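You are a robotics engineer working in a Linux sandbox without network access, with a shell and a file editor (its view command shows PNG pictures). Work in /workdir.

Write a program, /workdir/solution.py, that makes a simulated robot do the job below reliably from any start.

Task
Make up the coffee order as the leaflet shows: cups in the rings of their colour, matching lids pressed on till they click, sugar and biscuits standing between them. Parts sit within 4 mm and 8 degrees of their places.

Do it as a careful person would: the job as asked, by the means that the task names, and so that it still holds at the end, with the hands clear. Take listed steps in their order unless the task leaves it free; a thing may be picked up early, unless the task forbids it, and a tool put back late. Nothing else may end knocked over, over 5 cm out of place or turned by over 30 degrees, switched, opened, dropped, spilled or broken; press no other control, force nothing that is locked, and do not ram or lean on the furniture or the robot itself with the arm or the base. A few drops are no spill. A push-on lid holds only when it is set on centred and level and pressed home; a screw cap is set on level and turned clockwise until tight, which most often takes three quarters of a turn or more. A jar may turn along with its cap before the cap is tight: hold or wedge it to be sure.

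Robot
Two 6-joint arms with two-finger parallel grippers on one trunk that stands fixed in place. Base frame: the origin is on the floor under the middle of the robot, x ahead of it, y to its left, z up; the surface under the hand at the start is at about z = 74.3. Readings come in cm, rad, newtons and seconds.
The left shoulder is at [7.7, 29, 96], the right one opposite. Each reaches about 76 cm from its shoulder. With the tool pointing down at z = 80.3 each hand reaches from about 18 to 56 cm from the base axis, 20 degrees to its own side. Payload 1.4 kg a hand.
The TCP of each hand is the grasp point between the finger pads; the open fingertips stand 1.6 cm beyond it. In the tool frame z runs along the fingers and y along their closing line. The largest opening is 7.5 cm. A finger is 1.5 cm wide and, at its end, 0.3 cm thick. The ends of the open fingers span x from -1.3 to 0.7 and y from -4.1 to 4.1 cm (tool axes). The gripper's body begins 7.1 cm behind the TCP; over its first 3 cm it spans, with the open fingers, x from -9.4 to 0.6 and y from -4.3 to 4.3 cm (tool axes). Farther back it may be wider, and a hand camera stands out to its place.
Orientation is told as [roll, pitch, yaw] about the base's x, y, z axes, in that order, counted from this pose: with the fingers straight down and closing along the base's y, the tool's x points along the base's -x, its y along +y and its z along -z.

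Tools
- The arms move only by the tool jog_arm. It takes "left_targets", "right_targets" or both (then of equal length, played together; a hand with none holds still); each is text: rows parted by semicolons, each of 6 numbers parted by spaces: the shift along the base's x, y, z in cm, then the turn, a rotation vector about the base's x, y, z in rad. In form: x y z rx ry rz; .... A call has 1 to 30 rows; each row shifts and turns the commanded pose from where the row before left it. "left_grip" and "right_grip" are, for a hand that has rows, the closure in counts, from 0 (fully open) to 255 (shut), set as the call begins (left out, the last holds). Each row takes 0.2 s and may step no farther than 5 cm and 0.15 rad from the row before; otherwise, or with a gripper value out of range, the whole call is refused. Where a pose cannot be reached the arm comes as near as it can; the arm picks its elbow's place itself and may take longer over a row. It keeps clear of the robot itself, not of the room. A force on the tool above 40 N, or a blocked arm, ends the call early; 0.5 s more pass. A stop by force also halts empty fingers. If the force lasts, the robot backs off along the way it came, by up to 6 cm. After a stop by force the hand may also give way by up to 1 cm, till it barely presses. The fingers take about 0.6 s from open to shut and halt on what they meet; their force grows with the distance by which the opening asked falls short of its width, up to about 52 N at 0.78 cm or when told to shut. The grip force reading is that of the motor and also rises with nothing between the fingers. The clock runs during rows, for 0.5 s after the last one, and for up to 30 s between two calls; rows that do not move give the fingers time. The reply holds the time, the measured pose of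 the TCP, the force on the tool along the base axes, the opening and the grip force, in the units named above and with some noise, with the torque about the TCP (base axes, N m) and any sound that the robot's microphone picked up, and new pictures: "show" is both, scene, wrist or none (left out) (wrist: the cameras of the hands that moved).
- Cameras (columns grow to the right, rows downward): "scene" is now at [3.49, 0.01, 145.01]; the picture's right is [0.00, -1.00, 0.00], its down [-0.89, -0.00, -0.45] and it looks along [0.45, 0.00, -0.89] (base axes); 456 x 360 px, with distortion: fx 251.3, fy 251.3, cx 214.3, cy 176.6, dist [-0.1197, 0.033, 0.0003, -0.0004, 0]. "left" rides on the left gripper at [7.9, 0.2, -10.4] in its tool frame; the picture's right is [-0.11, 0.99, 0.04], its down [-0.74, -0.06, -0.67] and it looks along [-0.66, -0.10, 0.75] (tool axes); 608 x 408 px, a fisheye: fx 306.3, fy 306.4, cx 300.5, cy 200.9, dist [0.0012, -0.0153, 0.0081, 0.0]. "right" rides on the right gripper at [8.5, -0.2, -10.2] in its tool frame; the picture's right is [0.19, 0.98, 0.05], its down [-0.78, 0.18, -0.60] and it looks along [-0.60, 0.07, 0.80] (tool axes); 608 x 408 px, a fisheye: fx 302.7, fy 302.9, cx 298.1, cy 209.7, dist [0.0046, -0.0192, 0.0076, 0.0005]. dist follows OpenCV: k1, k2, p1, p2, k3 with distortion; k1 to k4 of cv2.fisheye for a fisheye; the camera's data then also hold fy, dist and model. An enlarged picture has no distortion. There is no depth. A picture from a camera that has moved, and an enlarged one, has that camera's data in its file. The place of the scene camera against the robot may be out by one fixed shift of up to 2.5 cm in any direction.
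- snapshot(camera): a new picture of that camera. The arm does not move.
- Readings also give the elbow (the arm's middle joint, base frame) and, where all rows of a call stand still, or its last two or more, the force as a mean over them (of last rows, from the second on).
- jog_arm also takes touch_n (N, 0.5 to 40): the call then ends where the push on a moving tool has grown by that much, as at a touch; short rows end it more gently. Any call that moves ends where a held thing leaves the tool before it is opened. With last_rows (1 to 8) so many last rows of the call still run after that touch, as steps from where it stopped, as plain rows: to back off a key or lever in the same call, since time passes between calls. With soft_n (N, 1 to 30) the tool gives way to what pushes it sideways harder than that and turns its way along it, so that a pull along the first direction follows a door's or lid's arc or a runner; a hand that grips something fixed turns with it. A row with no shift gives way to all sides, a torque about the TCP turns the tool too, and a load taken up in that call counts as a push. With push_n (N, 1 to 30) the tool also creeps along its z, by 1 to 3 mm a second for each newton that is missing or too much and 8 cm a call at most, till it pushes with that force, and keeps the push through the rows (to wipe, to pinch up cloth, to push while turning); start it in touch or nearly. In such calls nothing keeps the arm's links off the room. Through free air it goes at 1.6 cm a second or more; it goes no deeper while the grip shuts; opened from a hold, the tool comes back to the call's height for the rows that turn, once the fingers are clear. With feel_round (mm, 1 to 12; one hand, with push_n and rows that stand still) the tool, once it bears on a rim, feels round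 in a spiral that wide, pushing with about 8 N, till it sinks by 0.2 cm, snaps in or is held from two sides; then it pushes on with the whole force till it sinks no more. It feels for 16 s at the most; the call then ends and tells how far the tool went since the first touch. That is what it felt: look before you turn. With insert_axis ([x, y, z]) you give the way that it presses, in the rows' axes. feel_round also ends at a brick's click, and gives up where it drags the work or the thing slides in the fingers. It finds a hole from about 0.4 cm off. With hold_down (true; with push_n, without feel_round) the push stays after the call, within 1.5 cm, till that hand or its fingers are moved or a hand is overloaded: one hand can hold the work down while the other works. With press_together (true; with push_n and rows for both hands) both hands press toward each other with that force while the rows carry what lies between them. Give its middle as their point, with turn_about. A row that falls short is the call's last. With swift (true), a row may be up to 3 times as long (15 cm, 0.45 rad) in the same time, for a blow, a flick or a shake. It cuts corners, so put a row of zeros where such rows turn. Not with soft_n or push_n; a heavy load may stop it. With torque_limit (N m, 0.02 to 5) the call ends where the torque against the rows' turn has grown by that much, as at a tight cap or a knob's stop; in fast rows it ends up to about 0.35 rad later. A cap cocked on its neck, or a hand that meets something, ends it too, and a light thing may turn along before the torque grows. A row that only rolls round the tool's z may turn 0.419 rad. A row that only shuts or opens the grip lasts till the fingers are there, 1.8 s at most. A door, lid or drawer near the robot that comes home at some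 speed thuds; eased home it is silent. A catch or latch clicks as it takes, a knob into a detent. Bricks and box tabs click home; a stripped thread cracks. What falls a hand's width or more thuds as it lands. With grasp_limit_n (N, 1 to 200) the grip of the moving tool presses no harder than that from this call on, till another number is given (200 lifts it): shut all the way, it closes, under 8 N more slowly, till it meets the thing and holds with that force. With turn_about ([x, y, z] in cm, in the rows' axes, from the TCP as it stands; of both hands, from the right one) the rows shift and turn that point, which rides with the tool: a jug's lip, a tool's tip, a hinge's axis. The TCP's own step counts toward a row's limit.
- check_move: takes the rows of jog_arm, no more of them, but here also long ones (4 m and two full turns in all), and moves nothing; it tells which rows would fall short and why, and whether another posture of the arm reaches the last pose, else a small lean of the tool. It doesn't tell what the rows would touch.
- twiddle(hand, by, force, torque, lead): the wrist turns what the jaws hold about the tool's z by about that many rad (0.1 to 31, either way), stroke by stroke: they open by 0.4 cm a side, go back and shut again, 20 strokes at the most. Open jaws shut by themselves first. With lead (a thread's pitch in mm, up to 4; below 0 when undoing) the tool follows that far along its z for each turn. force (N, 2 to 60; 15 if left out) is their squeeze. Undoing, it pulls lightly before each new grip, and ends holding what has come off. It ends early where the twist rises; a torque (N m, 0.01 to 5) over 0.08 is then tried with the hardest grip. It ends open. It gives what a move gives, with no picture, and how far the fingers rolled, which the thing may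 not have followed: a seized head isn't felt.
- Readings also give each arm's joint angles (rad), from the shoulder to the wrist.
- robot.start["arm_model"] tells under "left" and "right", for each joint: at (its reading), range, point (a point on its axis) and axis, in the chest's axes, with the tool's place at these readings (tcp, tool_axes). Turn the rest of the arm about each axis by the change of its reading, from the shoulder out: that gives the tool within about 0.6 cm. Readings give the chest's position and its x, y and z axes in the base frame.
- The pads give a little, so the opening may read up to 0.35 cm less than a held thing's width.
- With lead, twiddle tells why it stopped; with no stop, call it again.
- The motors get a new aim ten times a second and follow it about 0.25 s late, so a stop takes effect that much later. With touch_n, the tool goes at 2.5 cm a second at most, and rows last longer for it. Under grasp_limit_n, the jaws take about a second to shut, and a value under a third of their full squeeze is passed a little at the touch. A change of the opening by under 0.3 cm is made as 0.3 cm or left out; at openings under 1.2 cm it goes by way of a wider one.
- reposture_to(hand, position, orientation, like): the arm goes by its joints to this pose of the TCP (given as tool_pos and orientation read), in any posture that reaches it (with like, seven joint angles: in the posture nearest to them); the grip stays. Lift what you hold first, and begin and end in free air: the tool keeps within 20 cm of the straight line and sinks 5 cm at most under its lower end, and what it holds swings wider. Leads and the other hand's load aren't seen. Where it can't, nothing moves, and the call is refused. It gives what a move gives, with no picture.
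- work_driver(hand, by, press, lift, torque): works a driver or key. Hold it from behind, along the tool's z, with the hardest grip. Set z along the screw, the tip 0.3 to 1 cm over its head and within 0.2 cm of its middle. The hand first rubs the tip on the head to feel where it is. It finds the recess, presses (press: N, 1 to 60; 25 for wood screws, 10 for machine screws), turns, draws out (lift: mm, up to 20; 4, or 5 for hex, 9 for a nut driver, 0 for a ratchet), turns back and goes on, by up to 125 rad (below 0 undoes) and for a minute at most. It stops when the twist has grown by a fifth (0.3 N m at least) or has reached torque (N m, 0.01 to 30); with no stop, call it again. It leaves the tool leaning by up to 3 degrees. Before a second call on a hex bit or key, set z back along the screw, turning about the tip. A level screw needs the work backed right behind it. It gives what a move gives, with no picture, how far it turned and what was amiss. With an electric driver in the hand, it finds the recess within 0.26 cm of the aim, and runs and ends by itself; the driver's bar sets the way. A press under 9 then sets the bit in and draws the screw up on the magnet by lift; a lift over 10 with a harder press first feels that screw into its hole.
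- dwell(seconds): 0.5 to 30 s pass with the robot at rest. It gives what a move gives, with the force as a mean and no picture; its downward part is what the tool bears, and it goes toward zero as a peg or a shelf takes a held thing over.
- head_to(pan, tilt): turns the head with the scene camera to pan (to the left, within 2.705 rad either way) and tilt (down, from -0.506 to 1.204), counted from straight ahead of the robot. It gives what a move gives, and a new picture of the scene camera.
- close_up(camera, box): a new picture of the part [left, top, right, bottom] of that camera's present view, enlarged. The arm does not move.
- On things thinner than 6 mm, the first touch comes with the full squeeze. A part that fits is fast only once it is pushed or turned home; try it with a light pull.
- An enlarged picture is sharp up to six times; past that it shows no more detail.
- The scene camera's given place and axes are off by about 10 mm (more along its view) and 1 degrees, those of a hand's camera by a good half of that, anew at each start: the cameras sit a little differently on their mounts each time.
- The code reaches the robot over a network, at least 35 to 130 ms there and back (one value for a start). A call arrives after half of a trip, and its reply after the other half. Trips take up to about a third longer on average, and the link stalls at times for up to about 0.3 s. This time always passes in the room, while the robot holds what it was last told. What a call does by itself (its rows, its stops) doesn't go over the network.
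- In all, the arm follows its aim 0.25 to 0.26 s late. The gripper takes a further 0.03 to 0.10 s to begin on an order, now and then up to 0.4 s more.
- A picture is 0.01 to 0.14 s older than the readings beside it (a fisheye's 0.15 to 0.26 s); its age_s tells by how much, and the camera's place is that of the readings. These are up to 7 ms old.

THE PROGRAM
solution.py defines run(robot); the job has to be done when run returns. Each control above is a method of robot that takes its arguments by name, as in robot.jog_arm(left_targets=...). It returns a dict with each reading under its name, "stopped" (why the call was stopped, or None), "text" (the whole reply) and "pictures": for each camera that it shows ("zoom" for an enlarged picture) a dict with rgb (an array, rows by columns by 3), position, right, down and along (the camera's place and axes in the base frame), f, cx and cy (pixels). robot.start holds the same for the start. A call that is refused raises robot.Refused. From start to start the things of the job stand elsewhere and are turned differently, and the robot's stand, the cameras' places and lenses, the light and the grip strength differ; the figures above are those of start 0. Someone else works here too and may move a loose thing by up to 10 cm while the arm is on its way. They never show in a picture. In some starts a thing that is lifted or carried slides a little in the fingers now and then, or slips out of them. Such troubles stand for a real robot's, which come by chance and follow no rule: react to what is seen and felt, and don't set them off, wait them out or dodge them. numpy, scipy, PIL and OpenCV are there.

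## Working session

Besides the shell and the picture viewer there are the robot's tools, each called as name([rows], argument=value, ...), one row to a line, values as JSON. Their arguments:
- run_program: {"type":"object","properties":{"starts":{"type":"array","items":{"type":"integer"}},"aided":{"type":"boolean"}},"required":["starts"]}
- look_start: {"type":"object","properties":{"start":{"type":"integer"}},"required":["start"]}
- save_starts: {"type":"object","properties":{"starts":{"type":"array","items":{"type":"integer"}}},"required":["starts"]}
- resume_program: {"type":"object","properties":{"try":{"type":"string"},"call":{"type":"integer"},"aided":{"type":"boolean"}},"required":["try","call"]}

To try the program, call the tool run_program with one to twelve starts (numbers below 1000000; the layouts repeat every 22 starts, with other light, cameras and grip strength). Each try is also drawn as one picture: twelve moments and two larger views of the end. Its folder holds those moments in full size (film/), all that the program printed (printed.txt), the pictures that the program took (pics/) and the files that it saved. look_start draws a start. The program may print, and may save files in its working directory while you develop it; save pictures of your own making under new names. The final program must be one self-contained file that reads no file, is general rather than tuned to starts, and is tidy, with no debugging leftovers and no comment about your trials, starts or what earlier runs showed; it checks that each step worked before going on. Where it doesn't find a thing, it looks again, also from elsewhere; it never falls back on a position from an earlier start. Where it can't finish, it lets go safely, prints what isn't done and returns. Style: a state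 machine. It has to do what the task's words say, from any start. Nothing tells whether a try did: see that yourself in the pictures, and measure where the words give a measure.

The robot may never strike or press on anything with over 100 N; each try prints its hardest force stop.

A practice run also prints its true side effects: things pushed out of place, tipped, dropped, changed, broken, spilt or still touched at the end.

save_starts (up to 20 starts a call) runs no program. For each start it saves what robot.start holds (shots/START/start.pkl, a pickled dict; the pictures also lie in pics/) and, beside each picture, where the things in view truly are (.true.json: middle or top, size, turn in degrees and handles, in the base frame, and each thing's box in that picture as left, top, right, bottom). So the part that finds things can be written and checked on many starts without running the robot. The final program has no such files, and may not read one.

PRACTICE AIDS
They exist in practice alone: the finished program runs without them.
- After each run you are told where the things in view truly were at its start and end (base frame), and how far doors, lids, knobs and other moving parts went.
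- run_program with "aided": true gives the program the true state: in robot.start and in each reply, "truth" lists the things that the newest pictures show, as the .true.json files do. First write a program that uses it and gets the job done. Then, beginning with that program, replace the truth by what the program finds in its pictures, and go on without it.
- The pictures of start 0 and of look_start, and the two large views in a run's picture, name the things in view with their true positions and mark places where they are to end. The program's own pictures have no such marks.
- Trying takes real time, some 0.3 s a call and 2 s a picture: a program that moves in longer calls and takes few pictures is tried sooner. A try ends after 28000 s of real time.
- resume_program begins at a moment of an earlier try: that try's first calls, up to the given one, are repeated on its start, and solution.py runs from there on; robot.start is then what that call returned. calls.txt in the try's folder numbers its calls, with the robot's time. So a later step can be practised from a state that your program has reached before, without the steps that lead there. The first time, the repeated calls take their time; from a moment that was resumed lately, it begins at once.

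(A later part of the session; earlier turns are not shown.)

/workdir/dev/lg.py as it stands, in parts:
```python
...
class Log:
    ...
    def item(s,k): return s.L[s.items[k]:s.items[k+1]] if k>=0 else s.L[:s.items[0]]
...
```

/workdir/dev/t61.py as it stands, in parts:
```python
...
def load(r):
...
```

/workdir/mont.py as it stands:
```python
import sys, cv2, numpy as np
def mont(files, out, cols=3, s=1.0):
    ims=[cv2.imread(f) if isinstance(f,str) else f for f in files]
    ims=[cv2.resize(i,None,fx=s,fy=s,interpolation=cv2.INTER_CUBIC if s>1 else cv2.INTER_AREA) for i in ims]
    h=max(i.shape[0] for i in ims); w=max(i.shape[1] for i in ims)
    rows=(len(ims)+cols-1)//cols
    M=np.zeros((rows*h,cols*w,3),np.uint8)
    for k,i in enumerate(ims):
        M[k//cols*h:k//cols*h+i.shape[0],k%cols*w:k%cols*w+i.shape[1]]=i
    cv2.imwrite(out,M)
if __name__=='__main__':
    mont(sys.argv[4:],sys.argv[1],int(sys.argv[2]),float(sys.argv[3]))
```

```bash
cd /workdir; cat runs/025_start16/pics/005_zoom.json; echo; ls runs/025_start16/pics/*.png | sed 's/.*\///' | tr '\n' ' ' | cut -c1-200; cat dev/dbg.py; cat dev/lg.py; cat dev/tail.py
```

```text
{"position": [4.52, 0.01, 145.9], "right": [0.0006, -1.0, 0.0], "down": [-0.8419, -0.0005, -0.5396], "along": [0.5396, 0.0003, -0.8419], "f": 834.3, "cx": 285.2, "cy": 122.7, "age_s": 0.105}
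000_left.png 000_right.png 000_scene.png 004_scene.png 005_zoom.png 008_zoom.png 009_left.png 011_left.png 014_left.png 016_left.png 019_left.png 023_left.png 025_left.png 029_zoom.png 030_right.png 0
import sys,glob,types,pickle,cv2,numpy as np
sys.path[:0]=['/workdir']
from mont import mont
np.set_printoptions(precision=2,suppress=True,linewidth=200)
def source(): return ''.join(open(f).read() for f in sorted(glob.glob('/workdir/parts/*.py')))
def module():
    m=types.ModuleType('S'); sys.modules['S']=m; open('/tmp/S.py','w').write(source()); exec(compile(source(),'/tmp/S.py','exec'),m.__dict__); return m
S=module()
def draw(view,things,screens=(),crop=None,size=400,txt=''):
    I=np.clip(view.rgb,0,255).astype(np.uint8)[...,::-1]; A=[S.outline(view,t,screens)[1] for t in things]
    lo=np.zeros(2); w,h=view.size
    if crop and len(np.vstack(A)):
        B=np.vstack([view.project(t.corners()) for t in things]); w=h=(B.max(0)-B.min(0)).max()*crop; lo=(B.min(0)+B.max(0))/2-w/2
    k=size/w; I=cv2.warpAffine(I,np.array([[k,0,-k*lo[0]],[0,k,-k*lo[1]]]),(size,int(h*k)),flags=cv2.INTER_CUBIC)
    for px,col in zip(A,[(0,255,0),(255,0,255),(255,255,0),(0,0,255)]*9):
        for u in (px-lo)*k: cv2.circle(I,(int(u[0]*8),int(u[1]*8)),9,col,-1,cv2.LINE_AA,3)
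    cv2.putText(I,txt,(3,14),0,.45,(0,255,255),1,cv2.LINE_AA)
    return I
def tool(r,h):
    a,b,c=r[h+'_orientation']; return S.frame(S.tool_axes(c,-b,a),r[h+'_tool_pos'])
def tune(name,make,x0,cases,doubt,steps,rounds=4,win=.2):
    """coordinate search of shape parameters; cases: [view,thing,screens]"""
    def cost(x,keep=False):
        make(x); c=0
        for k in cases:
            v,t,sc=k
            f=S.fit(v,t,doubt,sc,window=win)
            if keep: k.append(f) if False else None; res.append(f)
            P,px,n,ti=S.outline(v,f,sc); o,real=S.nearest_edges(v,px,n,ti,.15*v.pixels_per_cm(f.position)); o=o/v.pixels_per_cm(f.position)
            c+=np.mean(np.log1p((np.where(real,o,.15)/.015)**2))
        return c/len(cases)
    x=np.array(x0,float); st=np.array(steps,float)*np.ones(len(x)); best=cost(x)
    for r in range(rounds):
        for i in range(len(x)):
            for sg in (1,-1):
                moved=False
                while True:
                    y=x.copy(); y[i]+=sg*st[i]; c=cost(y)
                    if c<best-1e-4: best,x,moved=c,y,True
                    else: break
                if moved: break
        print(r,'%.3f'%best,np.round(x,3).tolist()); st*=.6
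    res=[]; cost(x,True); return x,res
from dbg import *
import re
NM={'black piccolo cup':'black cup','white piccolo cup':'white cup','black piccolo lid':'black lid','white piccolo lid':'white lid','wrapped biscuit':'biscuit','sugar stick':'sugar stick','sugar caddy':'caddy','cup carrier':'carrier'}
def TH(d): return S.Thing(**d)
def f1(a,n=1): return '['+' '.join('%.*f'%(n,x) for x in a)+']'
class Log:
    def __init__(s,run):
        d=glob.glob('/workdir/runs/%03d_start%s'%tuple(int(x) for x in run.split(':')))[0]; s.dir=d
        s.L,s.V,s.start=pickle.load(open(d+'/log.pkl','rb'))
        s.items=[]
        for i,e in enumerate(s.L):
            if e[0]=='state' and e[2]=='approach': s.items.append(i)
        s.items.append(len(s.L))
    def view(s,e):
        p=s.V[e[1]][1]
        if isinstance(p['rgb'],bytes): p=dict(p,rgb=cv2.imdecode(np.frombuffer(p['rgb'],np.uint8),1))
        v=S.View(p); v.pose=e[2]; return v
    def arm(s,e):
        class F: pass
        R=F(); R.start=s.start; a=S.Arm(S.Link(R),e[3]['arm']); a.errors,a.mount,a.told_mount,_=e[5][a.name=='right']; return a
    def item(s,k): return s.L[s.items[k]:s.items[k+1]] if k>=0 else s.L[:s.items[0]]
    def pic(s,e,crop=1.3,size=330):
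        v=s.view(e); res=[TH(t) for c,t in e[5]] if isinstance(e[5],list) else [TH(e[5])]
        return draw(v,res,[TH(t) for t in e[4]],crop=crop if len(res)==1 and res[0].name!='carrier' else None,size=size,txt='v%d %s %.2f'%(e[1],res[0].name,res[0].match) if res else '')
    def pics(s,ids,cols=4,**k): mont([s.pic(e,**k) for e in s.L if e[0] in('fit','seek','find_carrier') and e[1] in ids],'/workdir/v/a.png',cols)
    def head(s,k):
        e=s.item(k)[0]; p=e[3]; g,r=p['grasp'],p['release']
        hd=lambda t:np.degrees(S.bearing(t[:3,1])-np.pi/2)
        return '#%d call %d %s %s merit %.1f lean %.0f at %s hd %.0f -> %s hd %.0f'%(k,e[1],p['part']['name'],p['arm'],p['merit'],np.degrees(np.arccos(-g[2,2])),f1(g[:2,3]),hd(g),f1(r[:2,3]),hd(r))
    def show(s,k,states=None,calls=True):
        I=s.item(k); a=s.arm(I[0]); h=a.name; print(s.head(k)); on=True; nm=I[0][3]['part']['name']; z0=I[0][4]['pose'][2,3]
        for e in I:
            if e[0]=='state':
                on=states is None and e[2] not in('survey','choose') or states is not None and e[2] in states
                if on: print('--',e[2])
            elif e[0]=='call' and h+'_tool_pos' in e[4]:
                r=e[4]; a.link.readings=r; a.told=a.read_pose(); k_=e[3]
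                if not(on and calls): continue
                rows=np.array([[float(x) for x in q.split()] for q in k_.get(h+'_targets','0 0 0 0 0 0').split(';')]); P=a.pose()[:3,3]
                T=[t for t in r.get('truth',[]) if NM.get(t['name'])==nm]; t=min(T,key=lambda t:S.norm(P[:2]-t['centre'][:2])) if T else None
                ex={x:y for x,y in r.items() if not re.match('left_|right_|chest|head |t$|text|truth|.* joints allow|stops so|stopped in',x) and y is not None}
                print(e[1],f1(rows.sum(0)[:3],2),{x.replace(h+'_',''):y for x,y in k_.items() if 'targets' not in x} or '','->',f1(P-[0,0,z0],2),'F',f1(r[h+'_ft_force'],0),'w%.2f g%.0f'%(r[h+'_gripper_width'],r[h+'_grip_force']),'T'+f1(t['centre'])+str(t.get('tilt','')) if t else '',ex or '')
            elif e[0] in('fit','seek','find_carrier') and on:
                f=TH(e[5]); g=S.gap(f.pose,e[3]['pose'])
                print('     v%d %s m%.2f n%d d%s r%s at %s'%(e[1],f.name,f.match,f.seen,f1(g[:3],2),f1(np.degrees(g[3:])),f1(f.position-[0,0,z0],2)))
    def truth(s,I,j,name,p):
        T=next((e[4]['truth'] for e in I[j::-1] if e[0]=='call' and any(NM.get(t['name'])==name for t in e[4].get('truth',[]))),[])
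        T=[t for t in T if NM.get(t['name'])==name]
        return min(T,key=lambda t:S.norm(p-t['centre'])) if T else None
    def summary(s,all=True):
        for k in range(len(s.items)-1):
            I=s.item(k); st=''.join({'approach':'a','grasp':'g','carry':'c','measure':'m','check':'C','put_back':'P','aim':'A','thread':'T','insert':'I','release':'R','back_off':'B','trace':'t','hand_over':'H','DROP':'!','search':'s','comb':'o'}.get(e[2],'' if e[2] in('survey','choose','finish','review') else '('+e[2]+')') for e in I if e[0]=='state')
            ev=[(e[1],e[4].get('heard') or e[4].get('stopped')[15:60]) for e in I if e[0]=='call' and (e[4].get('stopped') or e[4].get('heard') not in(None,'snap'))]
            if '!' in st: ev=[x for x in ev if x[1]!='thud']
            loc=''
            for j,e in enumerate(I):
                if e[0]=='locate':
                    f=TH(e[5]); t=s.truth(I,j,f.name,f.middle())
                    loc+=' <m%.2f t%.0f %s T%s%s>'%(f.match,np.degrees(S.tilt_of(f.pose)),f1(f.middle(),0),t and f1(t['centre'],0),t and t.get('tilt',''))
            if all or loc or ev or st not in('agcmAIRC','agcmATIRC','agcmAAIRC','agcmAATIRC'):
                p=I[0][3]; print('#%d c%d %s %s m%.1f t%.0f l%.0f>%.0f'%(k,I[0][1],p['part']['name'],p['arm'][0],p['merit'],np.degrees(S.tilt_of(p['part']['pose'])),np.degrees(np.arccos(-p['grasp'][2,2])),np.degrees(np.arccos(-p['release'][2,2]))),st,ev or '',loc)
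    def locpics(s,k,size=300):
        ims=[]
        for e in s.item(k):
            if e[0]=='locate':
                ims+=[draw(s.view((0,n,p)),[TH(e[5])],[TH(t) for t in e[4]],size=size,txt='v%d'%n) for n,p in e[1][-3:]]
        return ims


# ================= DEBUG TAIL
import pickle, time, traceback, copy, os
_LOG = []
_T0 = time.time()
_OUT = []
def _note(*a):
    _OUT.append(" ".join(str(x) for x in a))
class _Robot:
    def __init__(s, r):
        s.r = r; s.start = r.start; s.Refused = r.Refused; s.n = 0; s.truth = r.start.get("truth")
    def __getattr__(s, name):
        def f(**k):
            r = getattr(s.r, name)(**k); s.n += 1
            s.truth = r.get("truth", s.truth)
            _LOG.append(("call", s.n, name, k, {a: b for a, b in r.items() if a != "pictures"}))
            return r
        return f
def _plain(t):
    return dict(name=t.name, pose=t.pose.copy(), scale=t.scale, match=t.match, seen=t.seen)
_depth = [0]; _VIEWS = {}
def _wrap(name):
    g = globals(); f = g[name]
    import inspect; sig = inspect.signature(f)
    def w(*a, **k):
        _depth[0] += 1
        try: r = f(*a, **k)
        finally: _depth[0] -= 1
        if not _depth[0]:
            b = sig.bind(*a, **k).arguments; vs = list(np.ravel(a[0])); v = vs[0]
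            res = [(c, _plain(t)) for c, t in r] if isinstance(r, list) else _plain(r)
            _LOG.append((name, v.n, v.pose.copy(), _plain(a[1]), [_plain(t) for t in b.get("screens", ())], res, b.get("doubt"), [(u.n, u.pose.copy()) for u in vs[1:]]))
        return r
    g[name] = w
for _n in ("fit", "seek", "scan", "find_carrier"): _wrap(_n)
_vi = View.__init__
def _view_init(s, p):
    _vi(s, p); s.n = len(_VIEWS); _VIEWS[s.n] = (_R[0].n, dict(p, rgb=cv2.imencode(".jpg", np.asarray(p["rgb"], np.uint8), [cv2.IMWRITE_JPEG_QUALITY, 97, cv2.IMWRITE_JPEG_SAMPLING_FACTOR, cv2.IMWRITE_JPEG_SAMPLING_FACTOR_444])[1].tobytes()))
View.__init__ = _view_init
_R = [None]
def _state(name):
    f = getattr(Job, name)
    def w(s):
        p = s.plan
        _LOG.append(("state", _R[0].n, name, p and dict(merit=p.merit, arm=p.arm.name, part=_plain(p.part), grasp=p.grasp, release=p.release, seat=p.seat and p.seat.at),
                     s.scene and _plain(s.scene.carrier), [(a.errors.copy(), a.mount.copy(), a.told_mount.copy(), a.fingertips_match) for a in s.arms], [_plain(t) for t in s.scene.loose] if s.scene else []))
        if _STOP(s, name): return State.DONE
        return f(s)
    setattr(Job, name, w)
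for _s in State:
    if _s is not State.DONE: _state(_s.name.lower())
def _STOP(s, name): return False
def run(robot):
    _R[0] = _Robot(robot)
    try: Job(_R[0]).run()
    except Exception: traceback.print_exc(limit=-2, file=__import__("sys").stdout)
    finally:
        pickle.dump((_LOG, _VIEWS, robot.start), open("log.pkl", "wb"))
        print("calls", _R[0].n, "views", len(_VIEWS), "real %.0f cpu %.0f" % (time.time() - _T0, time.process_time()))
_ps = print_lag
def print_lag(a, b):
    r = _ps(a, b); _LOG.append(("print", b, r)); return r
_loc = locate
def locate(views, part, place, things):
    _depth[0] += 1
    try: r = _loc(views, part, place, things)
    finally: _depth[0] -= 1
    _LOG.append(("locate", [(v.n, v.pose.copy()) for v in views], _plain(part), place, [_plain(t) for t in things], _plain(r)))
    return r
```

```bash
cd /workdir; cat mont.py; cat > dev/t90.py <<'E'
import sys,glob,json,cv2,numpy as np,os
sys.path[:0]=['/workdir']
from mont import mont
d=sys.argv[1]; lo,hi=int(sys.argv[2]),int(sys.argv[3]); step=int(sys.argv[4]) if len(sys.argv)>4 else 1
fs=sorted(glob.glob(d+'/pics/*zoom.png'),key=lambda f:int(os.path.basename(f).split('_')[0]))
ims=[]
for f in fs:
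    n=int(os.path.basename(f).split('_')[0])
    if lo<=n<=hi:
        I=cv2.imread(f); h,w=I.shape[:2]; s=min(h,w); I=I[(h-s)//2:(h+s)//2,(w-s)//2:(w+s)//2]
        I=cv2.resize(I,(150,150),interpolation=cv2.INTER_AREA); cv2.putText(I,str(n),(2,12),0,.4,(0,255,255),1); ims.append(I)
print(len(ims), fs[-1])
mont(ims[::step],'/workdir/v/a.png',10)
E
python3 dev/t90.py runs/025_start16 600 1150 2
```

```text
import sys, cv2, numpy as np
def mont(files, out, cols=3, s=1.0):
    ims=[cv2.imread(f) if isinstance(f,str) else f for f in files]
    ims=[cv2.resize(i,None,fx=s,fy=s,interpolation=cv2.INTER_CUBIC if s>1 else cv2.INTER_AREA) for i in ims]
    h=max(i.shape[0] for i in ims); w=max(i.shape[1] for i in ims)
    rows=(len(ims)+cols-1)//cols
    M=np.zeros((rows*h,cols*w,3),np.uint8)
    for k,i in enumerate(ims):
        M[k//cols*h:k//cols*h+i.shape[0],k%cols*w:k%cols*w+i.shape[1]]=i
    cv2.imwrite(out,M)
if __name__=='__main__':
    mont(sys.argv[4:],sys.argv[1],int(sys.argv[2]),float(sys.argv[3]))
176 runs/025_start16/pics/1237_zoom.png
```

View /workdir/v/a.png

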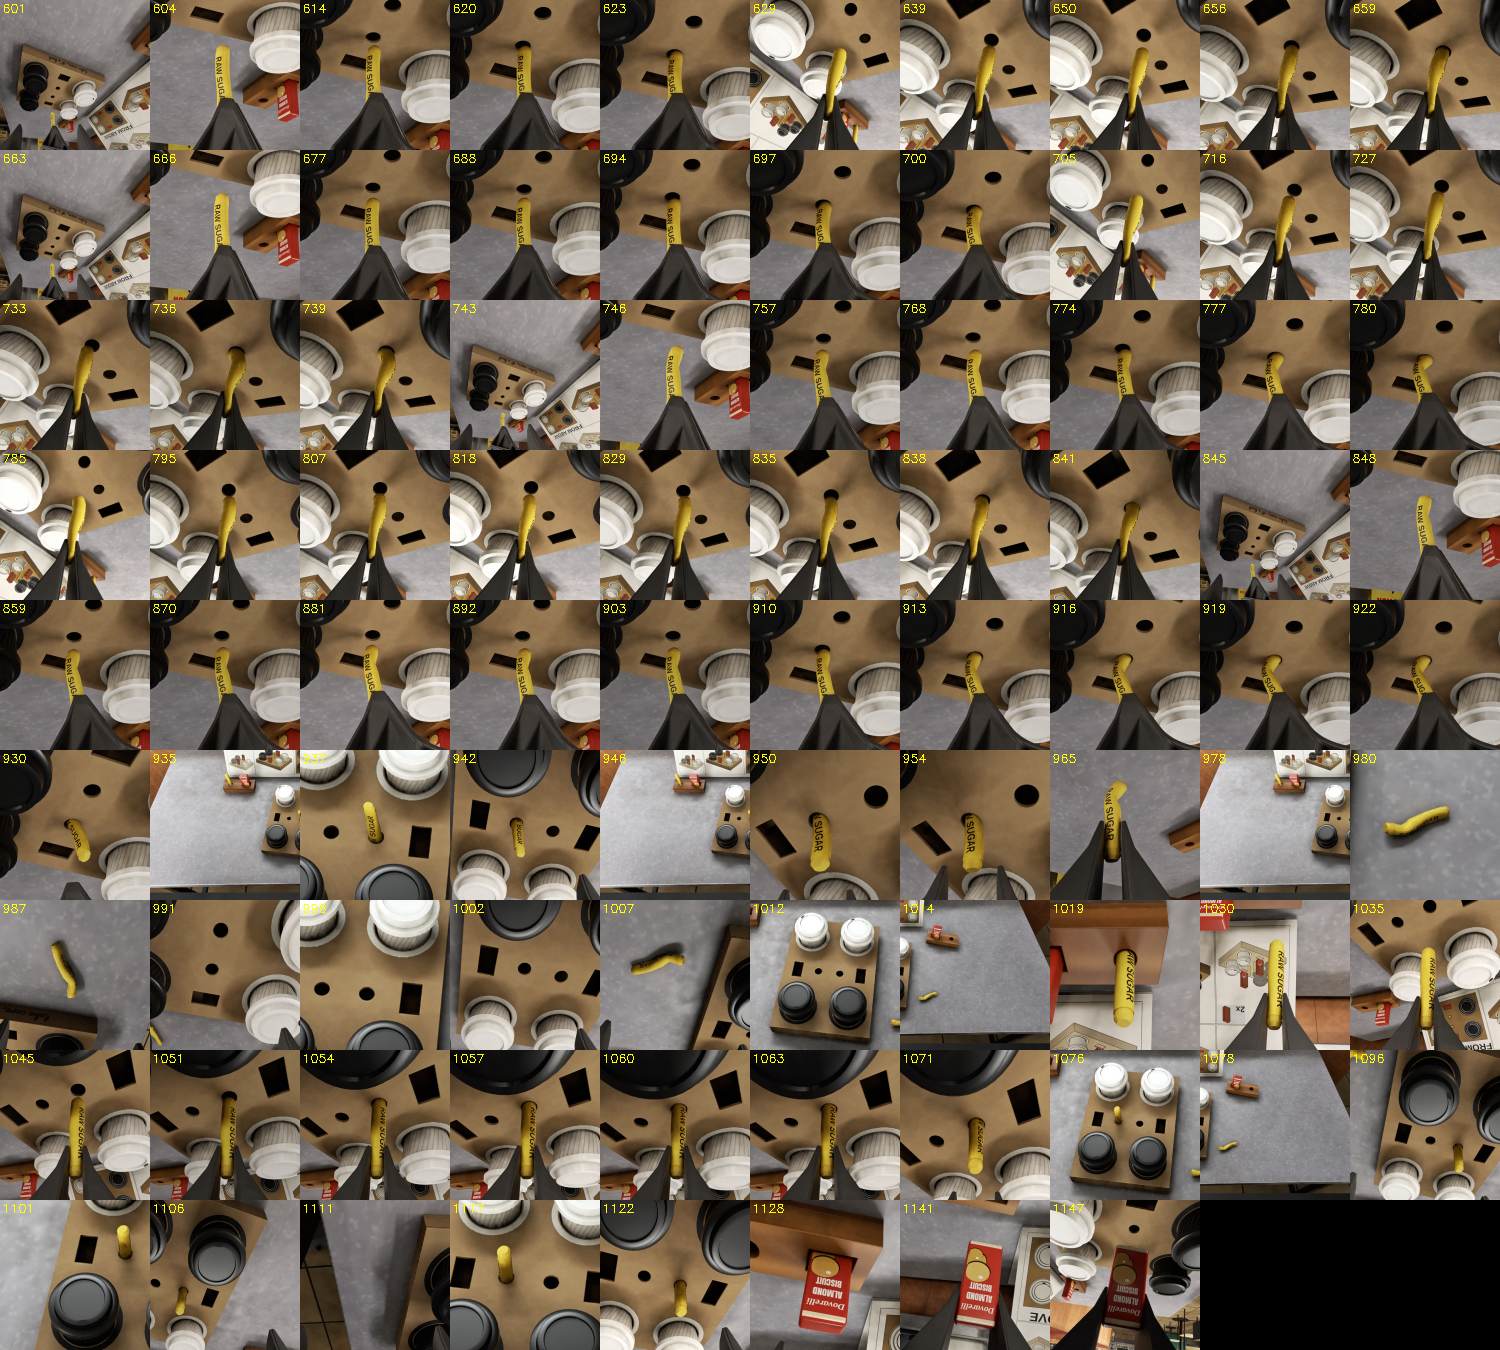

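```bash
cd /workdir; python3 dev/t90.py runs/025_start16 440 662 1
```

```text
75 runs/025_start16/pics/1237_zoom.png
```

View /workdir/v/a.png

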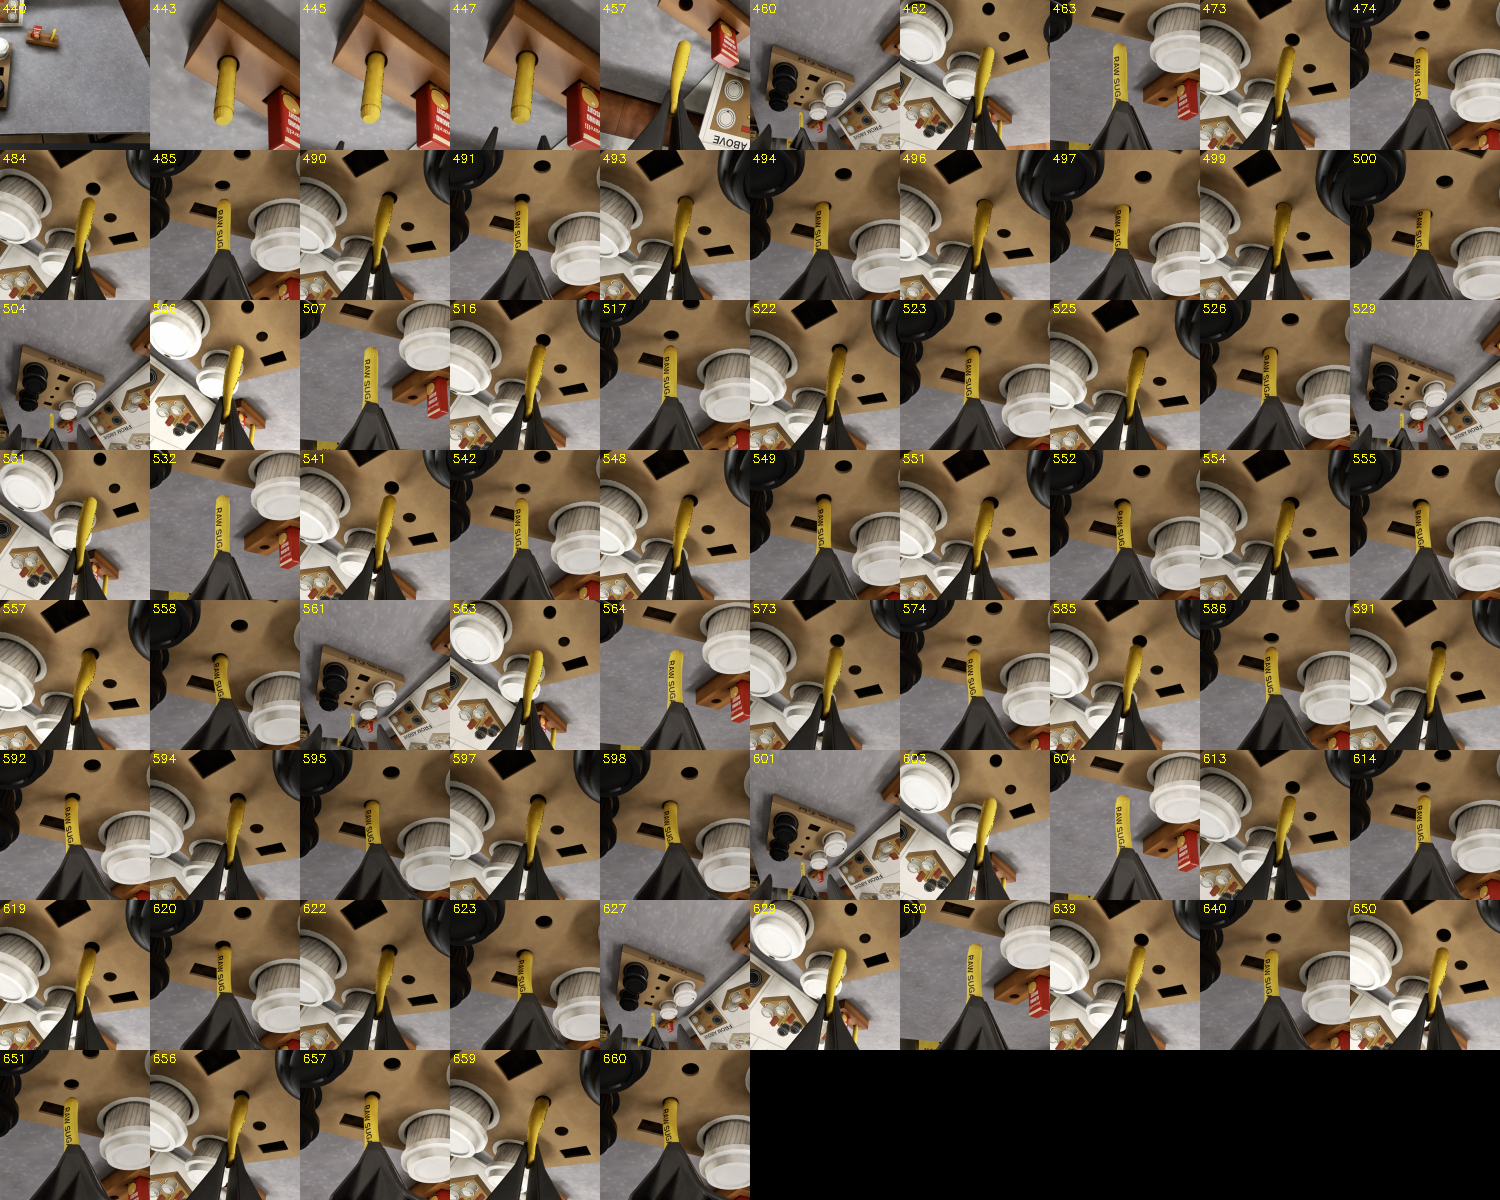

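```bash
cd /workdir; cat > dev/t91.py <<'E'
import sys,glob,json,cv2,numpy as np,os
sys.path[:0]=['/workdir']
from mont import mont
d=sys.argv[1]; ims=[]
for n in sys.argv[2:]:
    I=cv2.imread(d+'/pics/%s_zoom.png'%n); h,w=I.shape[:2]
    hsv=cv2.cvtColor(I,cv2.COLOR_BGR2HSV); m=(hsv[...,0]>19)&(hsv[...,0]<32)&(hsv[...,1]>170)&(hsv[...,2]>80)
    k,l,st,c=cv2.connectedComponentsWithStats(m.astype(np.uint8)); j=1+st[1:,4].argmax(); ys,xs=np.nonzero(l==j); y=ys.min(); x=xs[ys<y+10].mean()
    s=170; M=np.array([[360/s,0,-(x-s/2)*360/s],[0,360/s,-(y-40)*360/s]])
    I=cv2.warpAffine(I,M,(360,400),flags=cv2.INTER_CUBIC); cv2.putText(I,str(n),(2,12),0,.4,(0,255,255),1); ims.append(I)
mont(ims,'/workdir/v/a.png',4)
E
python3 dev/t91.py runs/025_start16 490 493 496 499 491 494 497 500 522 525 523 526
```

```text
(no output)
```

View /workdir/v/a.png

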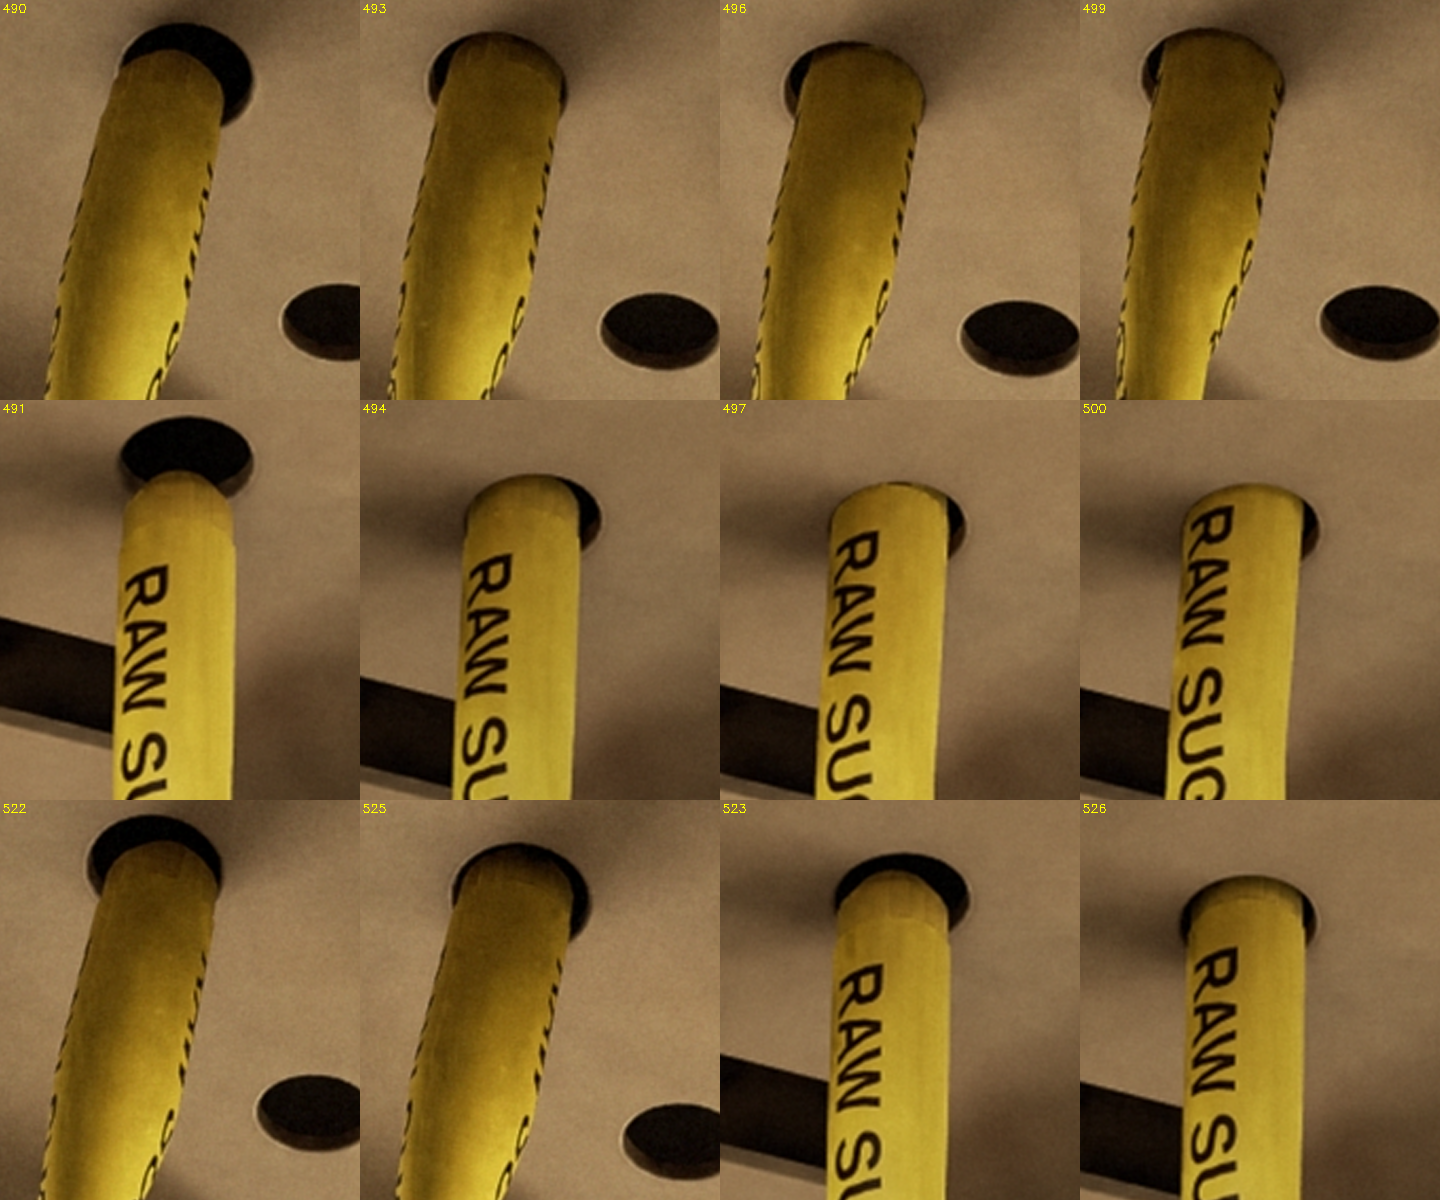

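```bash
cd /workdir; ls runs | sed 's/_start.*//' | uniq -c | tr '\n' ' '; ls runs/*/log.pkl | sed 's/runs\///;s/\/log.pkl//' | tr '\n' ' '; ls dev | tr '\n' ' '; cat dev/t82.py; cat dev/x5.py; df -h /workdir | tail -1
```

```text
      6 006       3 007       1 008       8 009       6 010       2 011       6 012       8 013      12 014       6 015       6 016      10 017      12 018      10 019       6 020      12 021      10 022      11 023       8 024      12 025 010_start0 010_start1 010_start2 010_start3 010_start4 010_start5 011_start2 011_start5 012_start22 012_start23 012_start24 012_start25 012_start26 012_start28 013_start44 013_start45 013_start46 013_start47 013_start48 013_start49 013_start51 013_start52 014_start46 014_start52 014_start66 014_start67 014_start68 014_start69 014_start70 014_start71 014_start72 014_start73 014_start74 014_start75 015_start66 015_start68 015_start69 015_start71 015_start74 015_start75 016_start67 016_start68 016_start70 016_start72 016_start73 016_start74 017_start88 017_start89 017_start90 017_start91 017_start92 017_start93 017_start94 017_start95 017_start96 017_start97 018_start110 018_start111 018_start112 018_start113 018_start115 018_start116 018_start117 018_start118 018_start119 018_start5 018_start8 019_start132 019_start133 019_start134 019_start135 019_start136 019_start137 019_start138 019_start139 019_start140 019_start141 020_start154 020_start155 020_start156 020_start157 020_start158 020_start159 021_start158 021_start160 021_start161 021_start162 021_start163 021_start176 021_start177 021_start178 021_start8 021_start90 021_start92 021_start95 022_start161 022_start176 022_start179 022_start180 022_start181 022_start182 022_start183 022_start184 022_start185 022_start95 023_start198 023_start199 023_start200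 023_start201 023_start202 023_start203 023_start204 023_start205 023_start206 023_start207 023_start95 024_start205 024_start220 024_start223 024_start225 024_start227 024_start228 024_start249 024_start95 __pycache__ cam.py cs.py dbg.py dr.py e1.py e10.py e11.py e2.py e3.py e4.py e5.py e6.py e7.py e8.py e9.py ed.py exp.py fit.py hc.py ins.py kin.py lg.py lint.py s2.py sm.py st.py sv.py t1.py t10.py t11.py t12.py t13.py t14.py t15.py t16.py t17.py t2.py t20.py t21.py t22.py t23.py t24.py t25.py t26.py t27.py t28.py t29.py t3.py t30.py t31.py t32.py t33.py t34.py t35.py t36.py t37.py t38.py t39.py t4.py t40.py t41.py t42.py t43.py t44.py t45.py t5.py t50.py t51.py t52.py t53.py t54.py t55.py t56.py t57.py t58.py t59.py t6.py t60.py t61.py t62.py t63.py t64.py t65.py t66.py t67.py t68.py t69.py t7.py t70.py t71.py t72.py t73.py t74.py t75.py t76.py t77.py t78.py t79.py t8.py t80.py t81.py t82.py t83.py t84.py t85.py t86.py t9.py t90.py t91.py tail.py x1.py x2.py x3.py x4.py x5.py from lg import *
D=[]; F=[]
for d in sorted(glob.glob('/workdir/runs/0*/log.pkl')):
    r,s=re.match(r'.*/(\d+)_start(\d+)/',d).groups()
    if int(r)<18: continue
    g=Log('%s:%s'%(r,s))
    for k in range(len(g.items)-1):
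        I=g.item(k)
        if 'stick' not in I[0][3]['part']['name']: continue
        a=g.arm(I[0]); h=a.name; car=TH(I[0][4]); cur=None; T=None; lastfit=None; cfits=[]; rd=None
        def rel(T,P):
            c=[t for t in T if t['name']=='cup carrier']; ss=[t for t in T if 'stick' in t['name']]
            if not c or not ss: return None
            t=min(ss,key=lambda t:S.norm(P[:2]-car.position[:2]+c[0]['centre'][:2]-t['centre'][:2])); sc=c[0]['size'][0]/24.4
            q=S.turn(-np.radians(c[0]['yaw'])*S.UP)@(np.array(t['centre'])-c[0]['centre'])
            return np.r_[q[0],abs(q[1])-2.1*sc,q[2]-2.6*sc,t['top_z']-c[0]['centre'][2]-6.3*sc,2*(t['top_z']-t['centre'][2])-7.4*sc]
        for e in I:
            if e[0]=='state':
                st=e[2]
                if st=='thread': cur=dict(id='%s:%s#%d'%(r,s,k),state=e,steps=[],fit=lastfit,cfits=cfits[-6:],tool_at_fit=tool_at_fit,told2=lastfit[7] and S.View(dict(g.V[lastfit[7][0][0]][1],rgb=np.zeros((4,4,3)))).told); D.append(cur)
                elif cur and 'next' not in cur: cur['next']=st
                if st=='check' and cur: cur['end']=rel(T,a.pose()[:3,3]+1.5*a.pose()[:3,2]); F.append((cur['id'],cur['end']))
            elif e[0]=='call':
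                T=e[4].get('truth',T); n=e[1]
                if h+'_tool_pos' in e[4]: rd=a.link.readings=e[4]; a.told=a.read_pose()
            elif e[0]=='fit' and e[3]['name']=='held stick' and e[5]['match']>.45: lastfit=e; tool_at_fit=a.pose()
            elif e[0]=='fit' and e[3]['name']=='carrier': cfits.append(e)
            elif e[0]=='print':
                ids=[i for i,(c,p) in g.V.items() if c in(n-1,n)]
                cur['steps'].append(dict(lag=e[2],views=[g.V[i][1] for i in ids],truth=rel(T,a.pose()[:3,3]+1.5*a.pose()[:3,2]),tool=a.pose(),width=a.width(),poses=[a.camera_pose(S.View(dict(g.V[ids[0]][1],rgb=np.zeros((4,4,3)))).told)]))
pickle.dump(D,open('/tmp/thr.pkl','wb'))
A=np.array([f for _,f in F if f is not None]); print(len(D),len(A))
for c in A.T: print(np.quantile(c,[0,.02,.1,.5,.9,.98,1]))
for d in D:
    if d.get('end') is not None and (S.norm(d['end'][:3])>.22 or d['end'][3]<-.2 or d['steps'][-1]['truth'][4]<-.25): print(d['id'],f1(d['end'],2),[round(s['lag'],2) for s in d['steps']],f1([s['truth'][4] for s in d['steps']]))

# ---- practice only: open the fingers on the way, to exercise the recovery
_rng = [None]; _count = Counter()
_carry = Job.carry
def _drop(s):
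    if _rng[0] is None:
        r = _rng[0] = np.random.default_rng(int(abs(s.scene.carrier.position.sum()) * 10))
        s._which = {"cup": {int(r.integers(2, 7))}, "lid": {1, int(r.integers(3, 6))}, "stick": {int(r.integers(1, 3))}, "biscuit": {int(r.integers(1, 3))}}
    plan, arm, kind = s.plan, s.plan.arm, s.plan.part.kind
    if not plan.seat: return _carry(s)
    _count[kind] += 1
    if _count[kind] not in s._which[kind]: return _carry(s)
    s.lift()
    over = s.planner().raised(plan.release, norm(s.held.position))
    g = gap(over, arm.pose()); f = _rng[0].uniform(0.3, 0.9)
    arm.edge_to(nudged(arm.pose(), f * g), pace=2.5)
    least = arm.least_width
    _LOG.append(("state", _R[0].n, "DROP", None, None, None, []))
    arm.play([g / max(norm(g[:3]) / 2.5, norm(g[3:]) / .13)] * 2 + [np.zeros(6)] * 3, width=min(7.5, arm.width() + (1.0 if kind == "stick" else 0.7)))
    arm.grip(0)
    arm.least_width = least
    return _carry(s)
Job.carry = _drop
/dev/vda        252G   27G   55G  33% /
```

```bash
cd /workdir/dev; export OMP_NUM_THREADS=1; cat x3.py x4.py | head -120; ls -la /tmp/thr.pkl; cat > t92.py <<'E'
from lg import *
D=pickle.load(open('/tmp/thr.pkl','rb'))
import collections
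G=collections.OrderedDict()
for d in D: G.setdefault(d['id'],[]).append(d)
rows=[]
for k,v in G.items():
    rows.append((v[0]['steps'][0]['width'],len(v),k,v[0]['state'][3]['arm'][0],[ [round(s['lag'],2) for s in d['steps']] for d in v][:4]))
rows.sort()
W=np.array([r[0] for r in rows]); N=np.array([r[1] for r in rows])
print(len(rows),np.quantile(W,[0,.1,.25,.5,.75,.9,1]))
for lo,hi in((0,.3),(.3,.45),(.45,.6),(.6,.7),(.7,.8),(.8,2)):
    m=(W>=lo)&(W<hi); print(lo,hi,m.sum(),np.bincount(N[m]))
E
python3 t92.py
```

```text
import re
_K = int(re.search(r"start(\d+)", os.getcwd()).group(1))
_ch = Job.choose; _PRE = [0]
def _choose(self):
    self.setbacks.update({n: 99 for n in ("black cup", "white cup", "biscuit")})
    if self.setbacks["sugar stick"] > 2: self.setbacks["sugar stick"] = 99
    n = _K + 2 * sum(s.kind == "stick" and bool(s.part) for s in self.scene.seats)
    f, _PRE[0] = [(1, 0), (1, 1), (1.5, 0), (1.5, 1)][n % 4]
    HANDLING["stick"] = replace(HANDLING["stick"], squeeze=f)
    PECKS[0] = .17 * np.array([(1, 0, 0), (0, 1, 0), (-1, 0, 0), (0, -1, 0), (0, 0, 0)][n % 5])
    _LOG.append(("var", f, _PRE[0], n % 5))
    return _ch(self)
Job.choose = _choose
_g = Arm.grip
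def _grip(self, width, **k):
    if width == 0 and _PRE[0]: _g(self, 1.7, **k)
    _g(self, width, **k)
Arm.grip = _grip
_ps = print_shift
def print_shift(a, b, s):
    r = _ps(a, b, s); _LOG.append(("print", b, r)); return r

# ---- drops for perception data
_rng = [None]; _count = Counter(); _over = [None]; _extra = []
_ts = Scene.take_stock
def _take(s, views, farthest):
    if farthest == 63: _over[0] = views
    _ts(s, views, farthest)
Scene.take_stock = _take
_carry = Job.carry
def _vs(views): return [(v.n, v.pose.copy()) for v in views]
def _drop(s):
    if _rng[0] is None:
        _rng[0] = np.random.default_rng(int(abs(s.scene.carrier.position.sum()) * 1000))
        s._which = {"cup": {int(_rng[0].integers(2, 5))}, "lid": set(_rng[0].choice([1, 2, 3], 2, replace=False).tolist()), "stick": {1, 2}, "biscuit": {1, 2}}
    plan, arm, kind = s.plan, s.plan.arm, s.plan.part.kind
    _count[kind] += 1
    if _count[kind] not in s._which[kind] or not plan.seat: return _carry(s)
    s.lift()
    over = shifted(plan.release, (arm.pose()[2, 3] - plan.release[2, 3]) * UP)
    g = gap(over, arm.pose()); f = _rng[0].uniform(0.3, 0.95)
    arm.edge_to(nudged(arm.pose(), f * g), pace=2.5)
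    lost = s.hanging()
    arm.play([g / max(norm(g[:3]) / 2.5, norm(g[3:]) / .13)] * 2 + [np.zeros(6)] * 3, width=min(7.5, arm.width() + (1.0 if kind == "stick" else 0.6)))
    arm.grip(7.5); s.withdraw(); s.park()
    before = _over[0]; sc = s.scene
    after = [s.head.look(lattice((18, 72), (-4 * side, 51 * side), (sc.table, sc.table + 5))) for side in (1, -1)]
    s.head.look()
    word = plan.part.name.split()
    T = [t for t in _R[0].truth if all(w in t["name"] for w in word)]
    others = [t for t in sc.things() if t is not plan.part]
    tc = next(t for t in _R[0].truth if t["name"] == "cup carrier")
    off = sc.carrier.world(1.5 * UP) - tc["centre"]
    known = [t.corners().mean(0) for t in others if t.name == plan.part.name] + [p for n, p in _extra if n == plan.part.name]
    T = [t for t in T if all(norm((t["centre"] + off - k)[:2]) > 1.8 for k in known)]
    t = min(T, key=lambda t: norm(t["centre"] + off - lost.position)) if T else None
    place = (t["centre"] + off if t else lost.position) + _rng[0].normal(0, 0.8, 3); place[2] = sc.table + 3
    box = place + lattice((-6, 6), (-6, 6), (-3, 5))
    views = [s.head.look(box)]
    for a in s.arms[::1 if place[1] > 0 else -1]:
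        if place[1] * a.side > -12:
            for sw in (-0.8, 0.8):
                a.face(place, bearing(place - a.shoulder) + sw, 10, (-3, 0, 17))
                views.append(a.look(box))
            a.park()
    _LOG.append(("drop", plan.part.name, t, off, place, _vs(before), _vs(after), _vs(views), [_plain(x) for x in others], _plain(plan.part), _plain(lost)))
    if t: _extra.append((plan.part.name, t["centre"] + off))
    sc.seats.remove(plan.seat)
    return State.SURVEY
Job.carry = _drop
Job.search = lambda s: State.CHOOSE
MOST_SETBACKS = 3
-rw-r--r-- 1 agent agent 278381538 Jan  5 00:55 /tmp/thr.pkl
100 [0.51 0.61 0.67 0.84 1.11 1.12 1.25]
0 0.3 0 []
0.3 0.45 0 []
0.45 0.6 8 [0 3 3 2]
0.6 0.7 29 [ 0 17  7  3  1  0  1]
0.7 0.8 7 [0 4 1 1 1]
0.8 2 56 [ 0 46  3  5  2]
```

```bash
cd /workdir/dev; export OMP_NUM_THREADS=1; cat > t93.py <<'E'
from lg import *
for d in sorted(glob.glob('/workdir/runs/0*/log.pkl')):
    r,s=re.match(r'.*/(\d+)_start(\d+)/',d).groups()
    if int(r) not in map(int,sys.argv[1:]): continue
    g=Log('%s:%s'%(r,s))
    for k in range(len(g.items)-1):
        I=g.item(k)
        if 'stick' not in I[0][3]['part']['name']: continue
        h=I[0][3]['arm']; on=False; W=[]
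        for e in I:
            if e[0]=='call' and h+'_gripper_width' in e[4]:
                if 'grasp_limit_n' in e[3]: on=True; w0=last
                elif h+'_grip' in e[3]: on=False
                last=e[4][h+'_gripper_width']
                if on: W.append((last,e[4][h+'_grip_force']))
        if W:
            W=np.array(W); print(r,s,h[0],'sc%.2f'%I[0][4]['scale'],w0,W[[0,1,2,4,len(W)//2,-1] if len(W)>4 else [0],0],'F',W[[0,-1],1],sum(e[0]=='state' and e[2]=='thread' for e in I))
E
python3 t93.py 23 24
```

```text
023 198 l sc1.02 2.7 [1.11 1.11 1.11 1.11 1.11 1.11] F [1.2 0.7] 1
023 198 r sc1.02 2.7 [1.11 1.11 1.11 0.72 0.72 0.72] F [1.  3.1] 4
023 199 l sc0.94 2.69 [0.67 0.67 0.67 0.67 0.67 0.67] F [4.2 4.2] 1
023 199 r sc0.94 2.69 [0.83 0.83 0.83 0.83 0.83 0.83] F [2. 2.] 1
023 200 l sc0.92 2.7 [0.7 0.7 0.7 0.7 0.7 0.7] F [3.6 3. ] 2
023 200 r sc0.92 2.69 [0.63 0.63 0.63 0.63 0.63 0.63] F [2.1 2. ] 1
023 201 l sc0.95 2.7 [0.82 0.82 0.82 0.82 0.82 0.82] F [1.5 1.4] 1
023 201 r sc0.95 2.7 [0.68 0.68 0.68 0.68 0.68 0.68] F [2.3 2.4] 2
023 202 l sc1.00 2.68 [1.1 1.1 1.1 1.1 1.1 1.1] F [1.2 1. ] 1
023 202 r sc1.00 2.69 [0.82 0.82 0.82 0.82 0.82 0.82] F [1.6 2.2] 1
023 203 r sc0.94 2.69 [0.66 0.62 0.62 0.62 0.62 0.62] F [3.  2.9] 1
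023 203 l sc0.94 2.69 [0.66 0.66 0.66 0.66 0.66 0.66] F [3.3 3. ] 2
023 204 r sc0.94 2.7 [1.12 1.12 1.12 1.12 1.12 1.12] F [0.7 0.6] 1
023 204 l sc0.94 2.65 [0.59 0.59 0.59 0.59 0.59 0.59] F [3.7 3.8] 1
023 205 r sc0.99 2.68 [1.1 1.1 1.1 1.1 1.1 1.1] F [1.4 0.9] 1
023 205 l sc0.99 2.73 [0.72 0.72 0.72 0.72 0.72 0.72] F [2.4 2.3] 3
023 206 l sc1.07 2.7 [1.14 1.14 1.14 1.14 1.14 1.14] F [1.5 1.2] 1
023 206 r sc1.07 3.0 [1.11 1.11 1.11 1.11 1.11 1.11] F [1.2 1.5] 1
023 207 r sc0.99 2.7 [0.81 0.81 0.81 0.81 0.81 0.81] F [2.2 1.8] 1
023 207 l sc0.99 2.66 [1.07 1.07 1.07 1.07 1.07 1.07] F [0.8 0.6] 1
023 95 l sc1.00 2.69 [1.09 0.16 0.53 0.53 0.53 0.53] F [1.  5.1] 3
023 95 r sc1.00 2.7 [1.12 1.12 1.12 1.12 1.12 0.59] F [0.9 5.4] 2
024 205 l sc1.00 2.69 [0.84 0.84 0.84 0.84 0.84 0.84] F [1.3 1.6] 1
024 205 r sc1.00 2.66 [1.18 1.18 1.18 1.18 1.18 1.18] F [0.8 0.9] 1
024 220 l sc1.02 2.7 [1.22 1.22 1.22 1.22 1.22 1.22] F [0.7 0.9] 1
024 220 r sc1.02 2.67 [0.84 0.84 0.84 0.84 0.84 0.84] F [2.4 2.4] 1
024 223 l sc0.95 2.7 [0.67 0.67 0.67 0.67 0.67 0.67] F [3.4 3.6] 1
024 223 r sc0.95 2.7 [0.68 0.67 0.67 0.67 0.67 0.67] F [3.3 2.6] 2
024 225 r sc0.94 2.7 [0.84 0.84 0.84 0.84 0.84 0.84] F [1.5 1. ] 1
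024 225 l sc0.94 2.7 [0.64 0.64 0.64 0.64 0.64 0.64] F [3.3 2.9] 1
024 227 l sc1.00 2.7 [1.12 1.12 1.12 0.68 0.68 0.68] F [0.4 2.5] 1
024 227 r sc1.00 2.73 [1.15 1.15 0.25 0.25 0.25 0.25] F [ 1.2 28.3] 1
024 228 r sc1.07 2.99 [1.1 1.1 1.1 1.1 1.1 1.1] F [1.9 1.2] 1
024 228 l sc1.07 2.7 [1.12 1.12 1.12 1.12 1.12 1.12] F [0.7 0.6] 2
024 249 r sc0.99 2.69 [1.19 1.19 1.19 1.19 1.19 1.19] F [0.9 0.9] 2
024 249 l sc0.99 2.69 [1.12 1.12 1.12 1.12 1.12 1.12] F [0.3 1. ] 4
024 95 l sc1.00 2.7 [1.1 1.1 1.1 1.1 1.1 1.1] F [0.4 0.8] 5
024 95 r sc1.00 2.69 [1.1 1.1 1.1 1.1 1.1 1.1] F [0.9 1. ] 1
```

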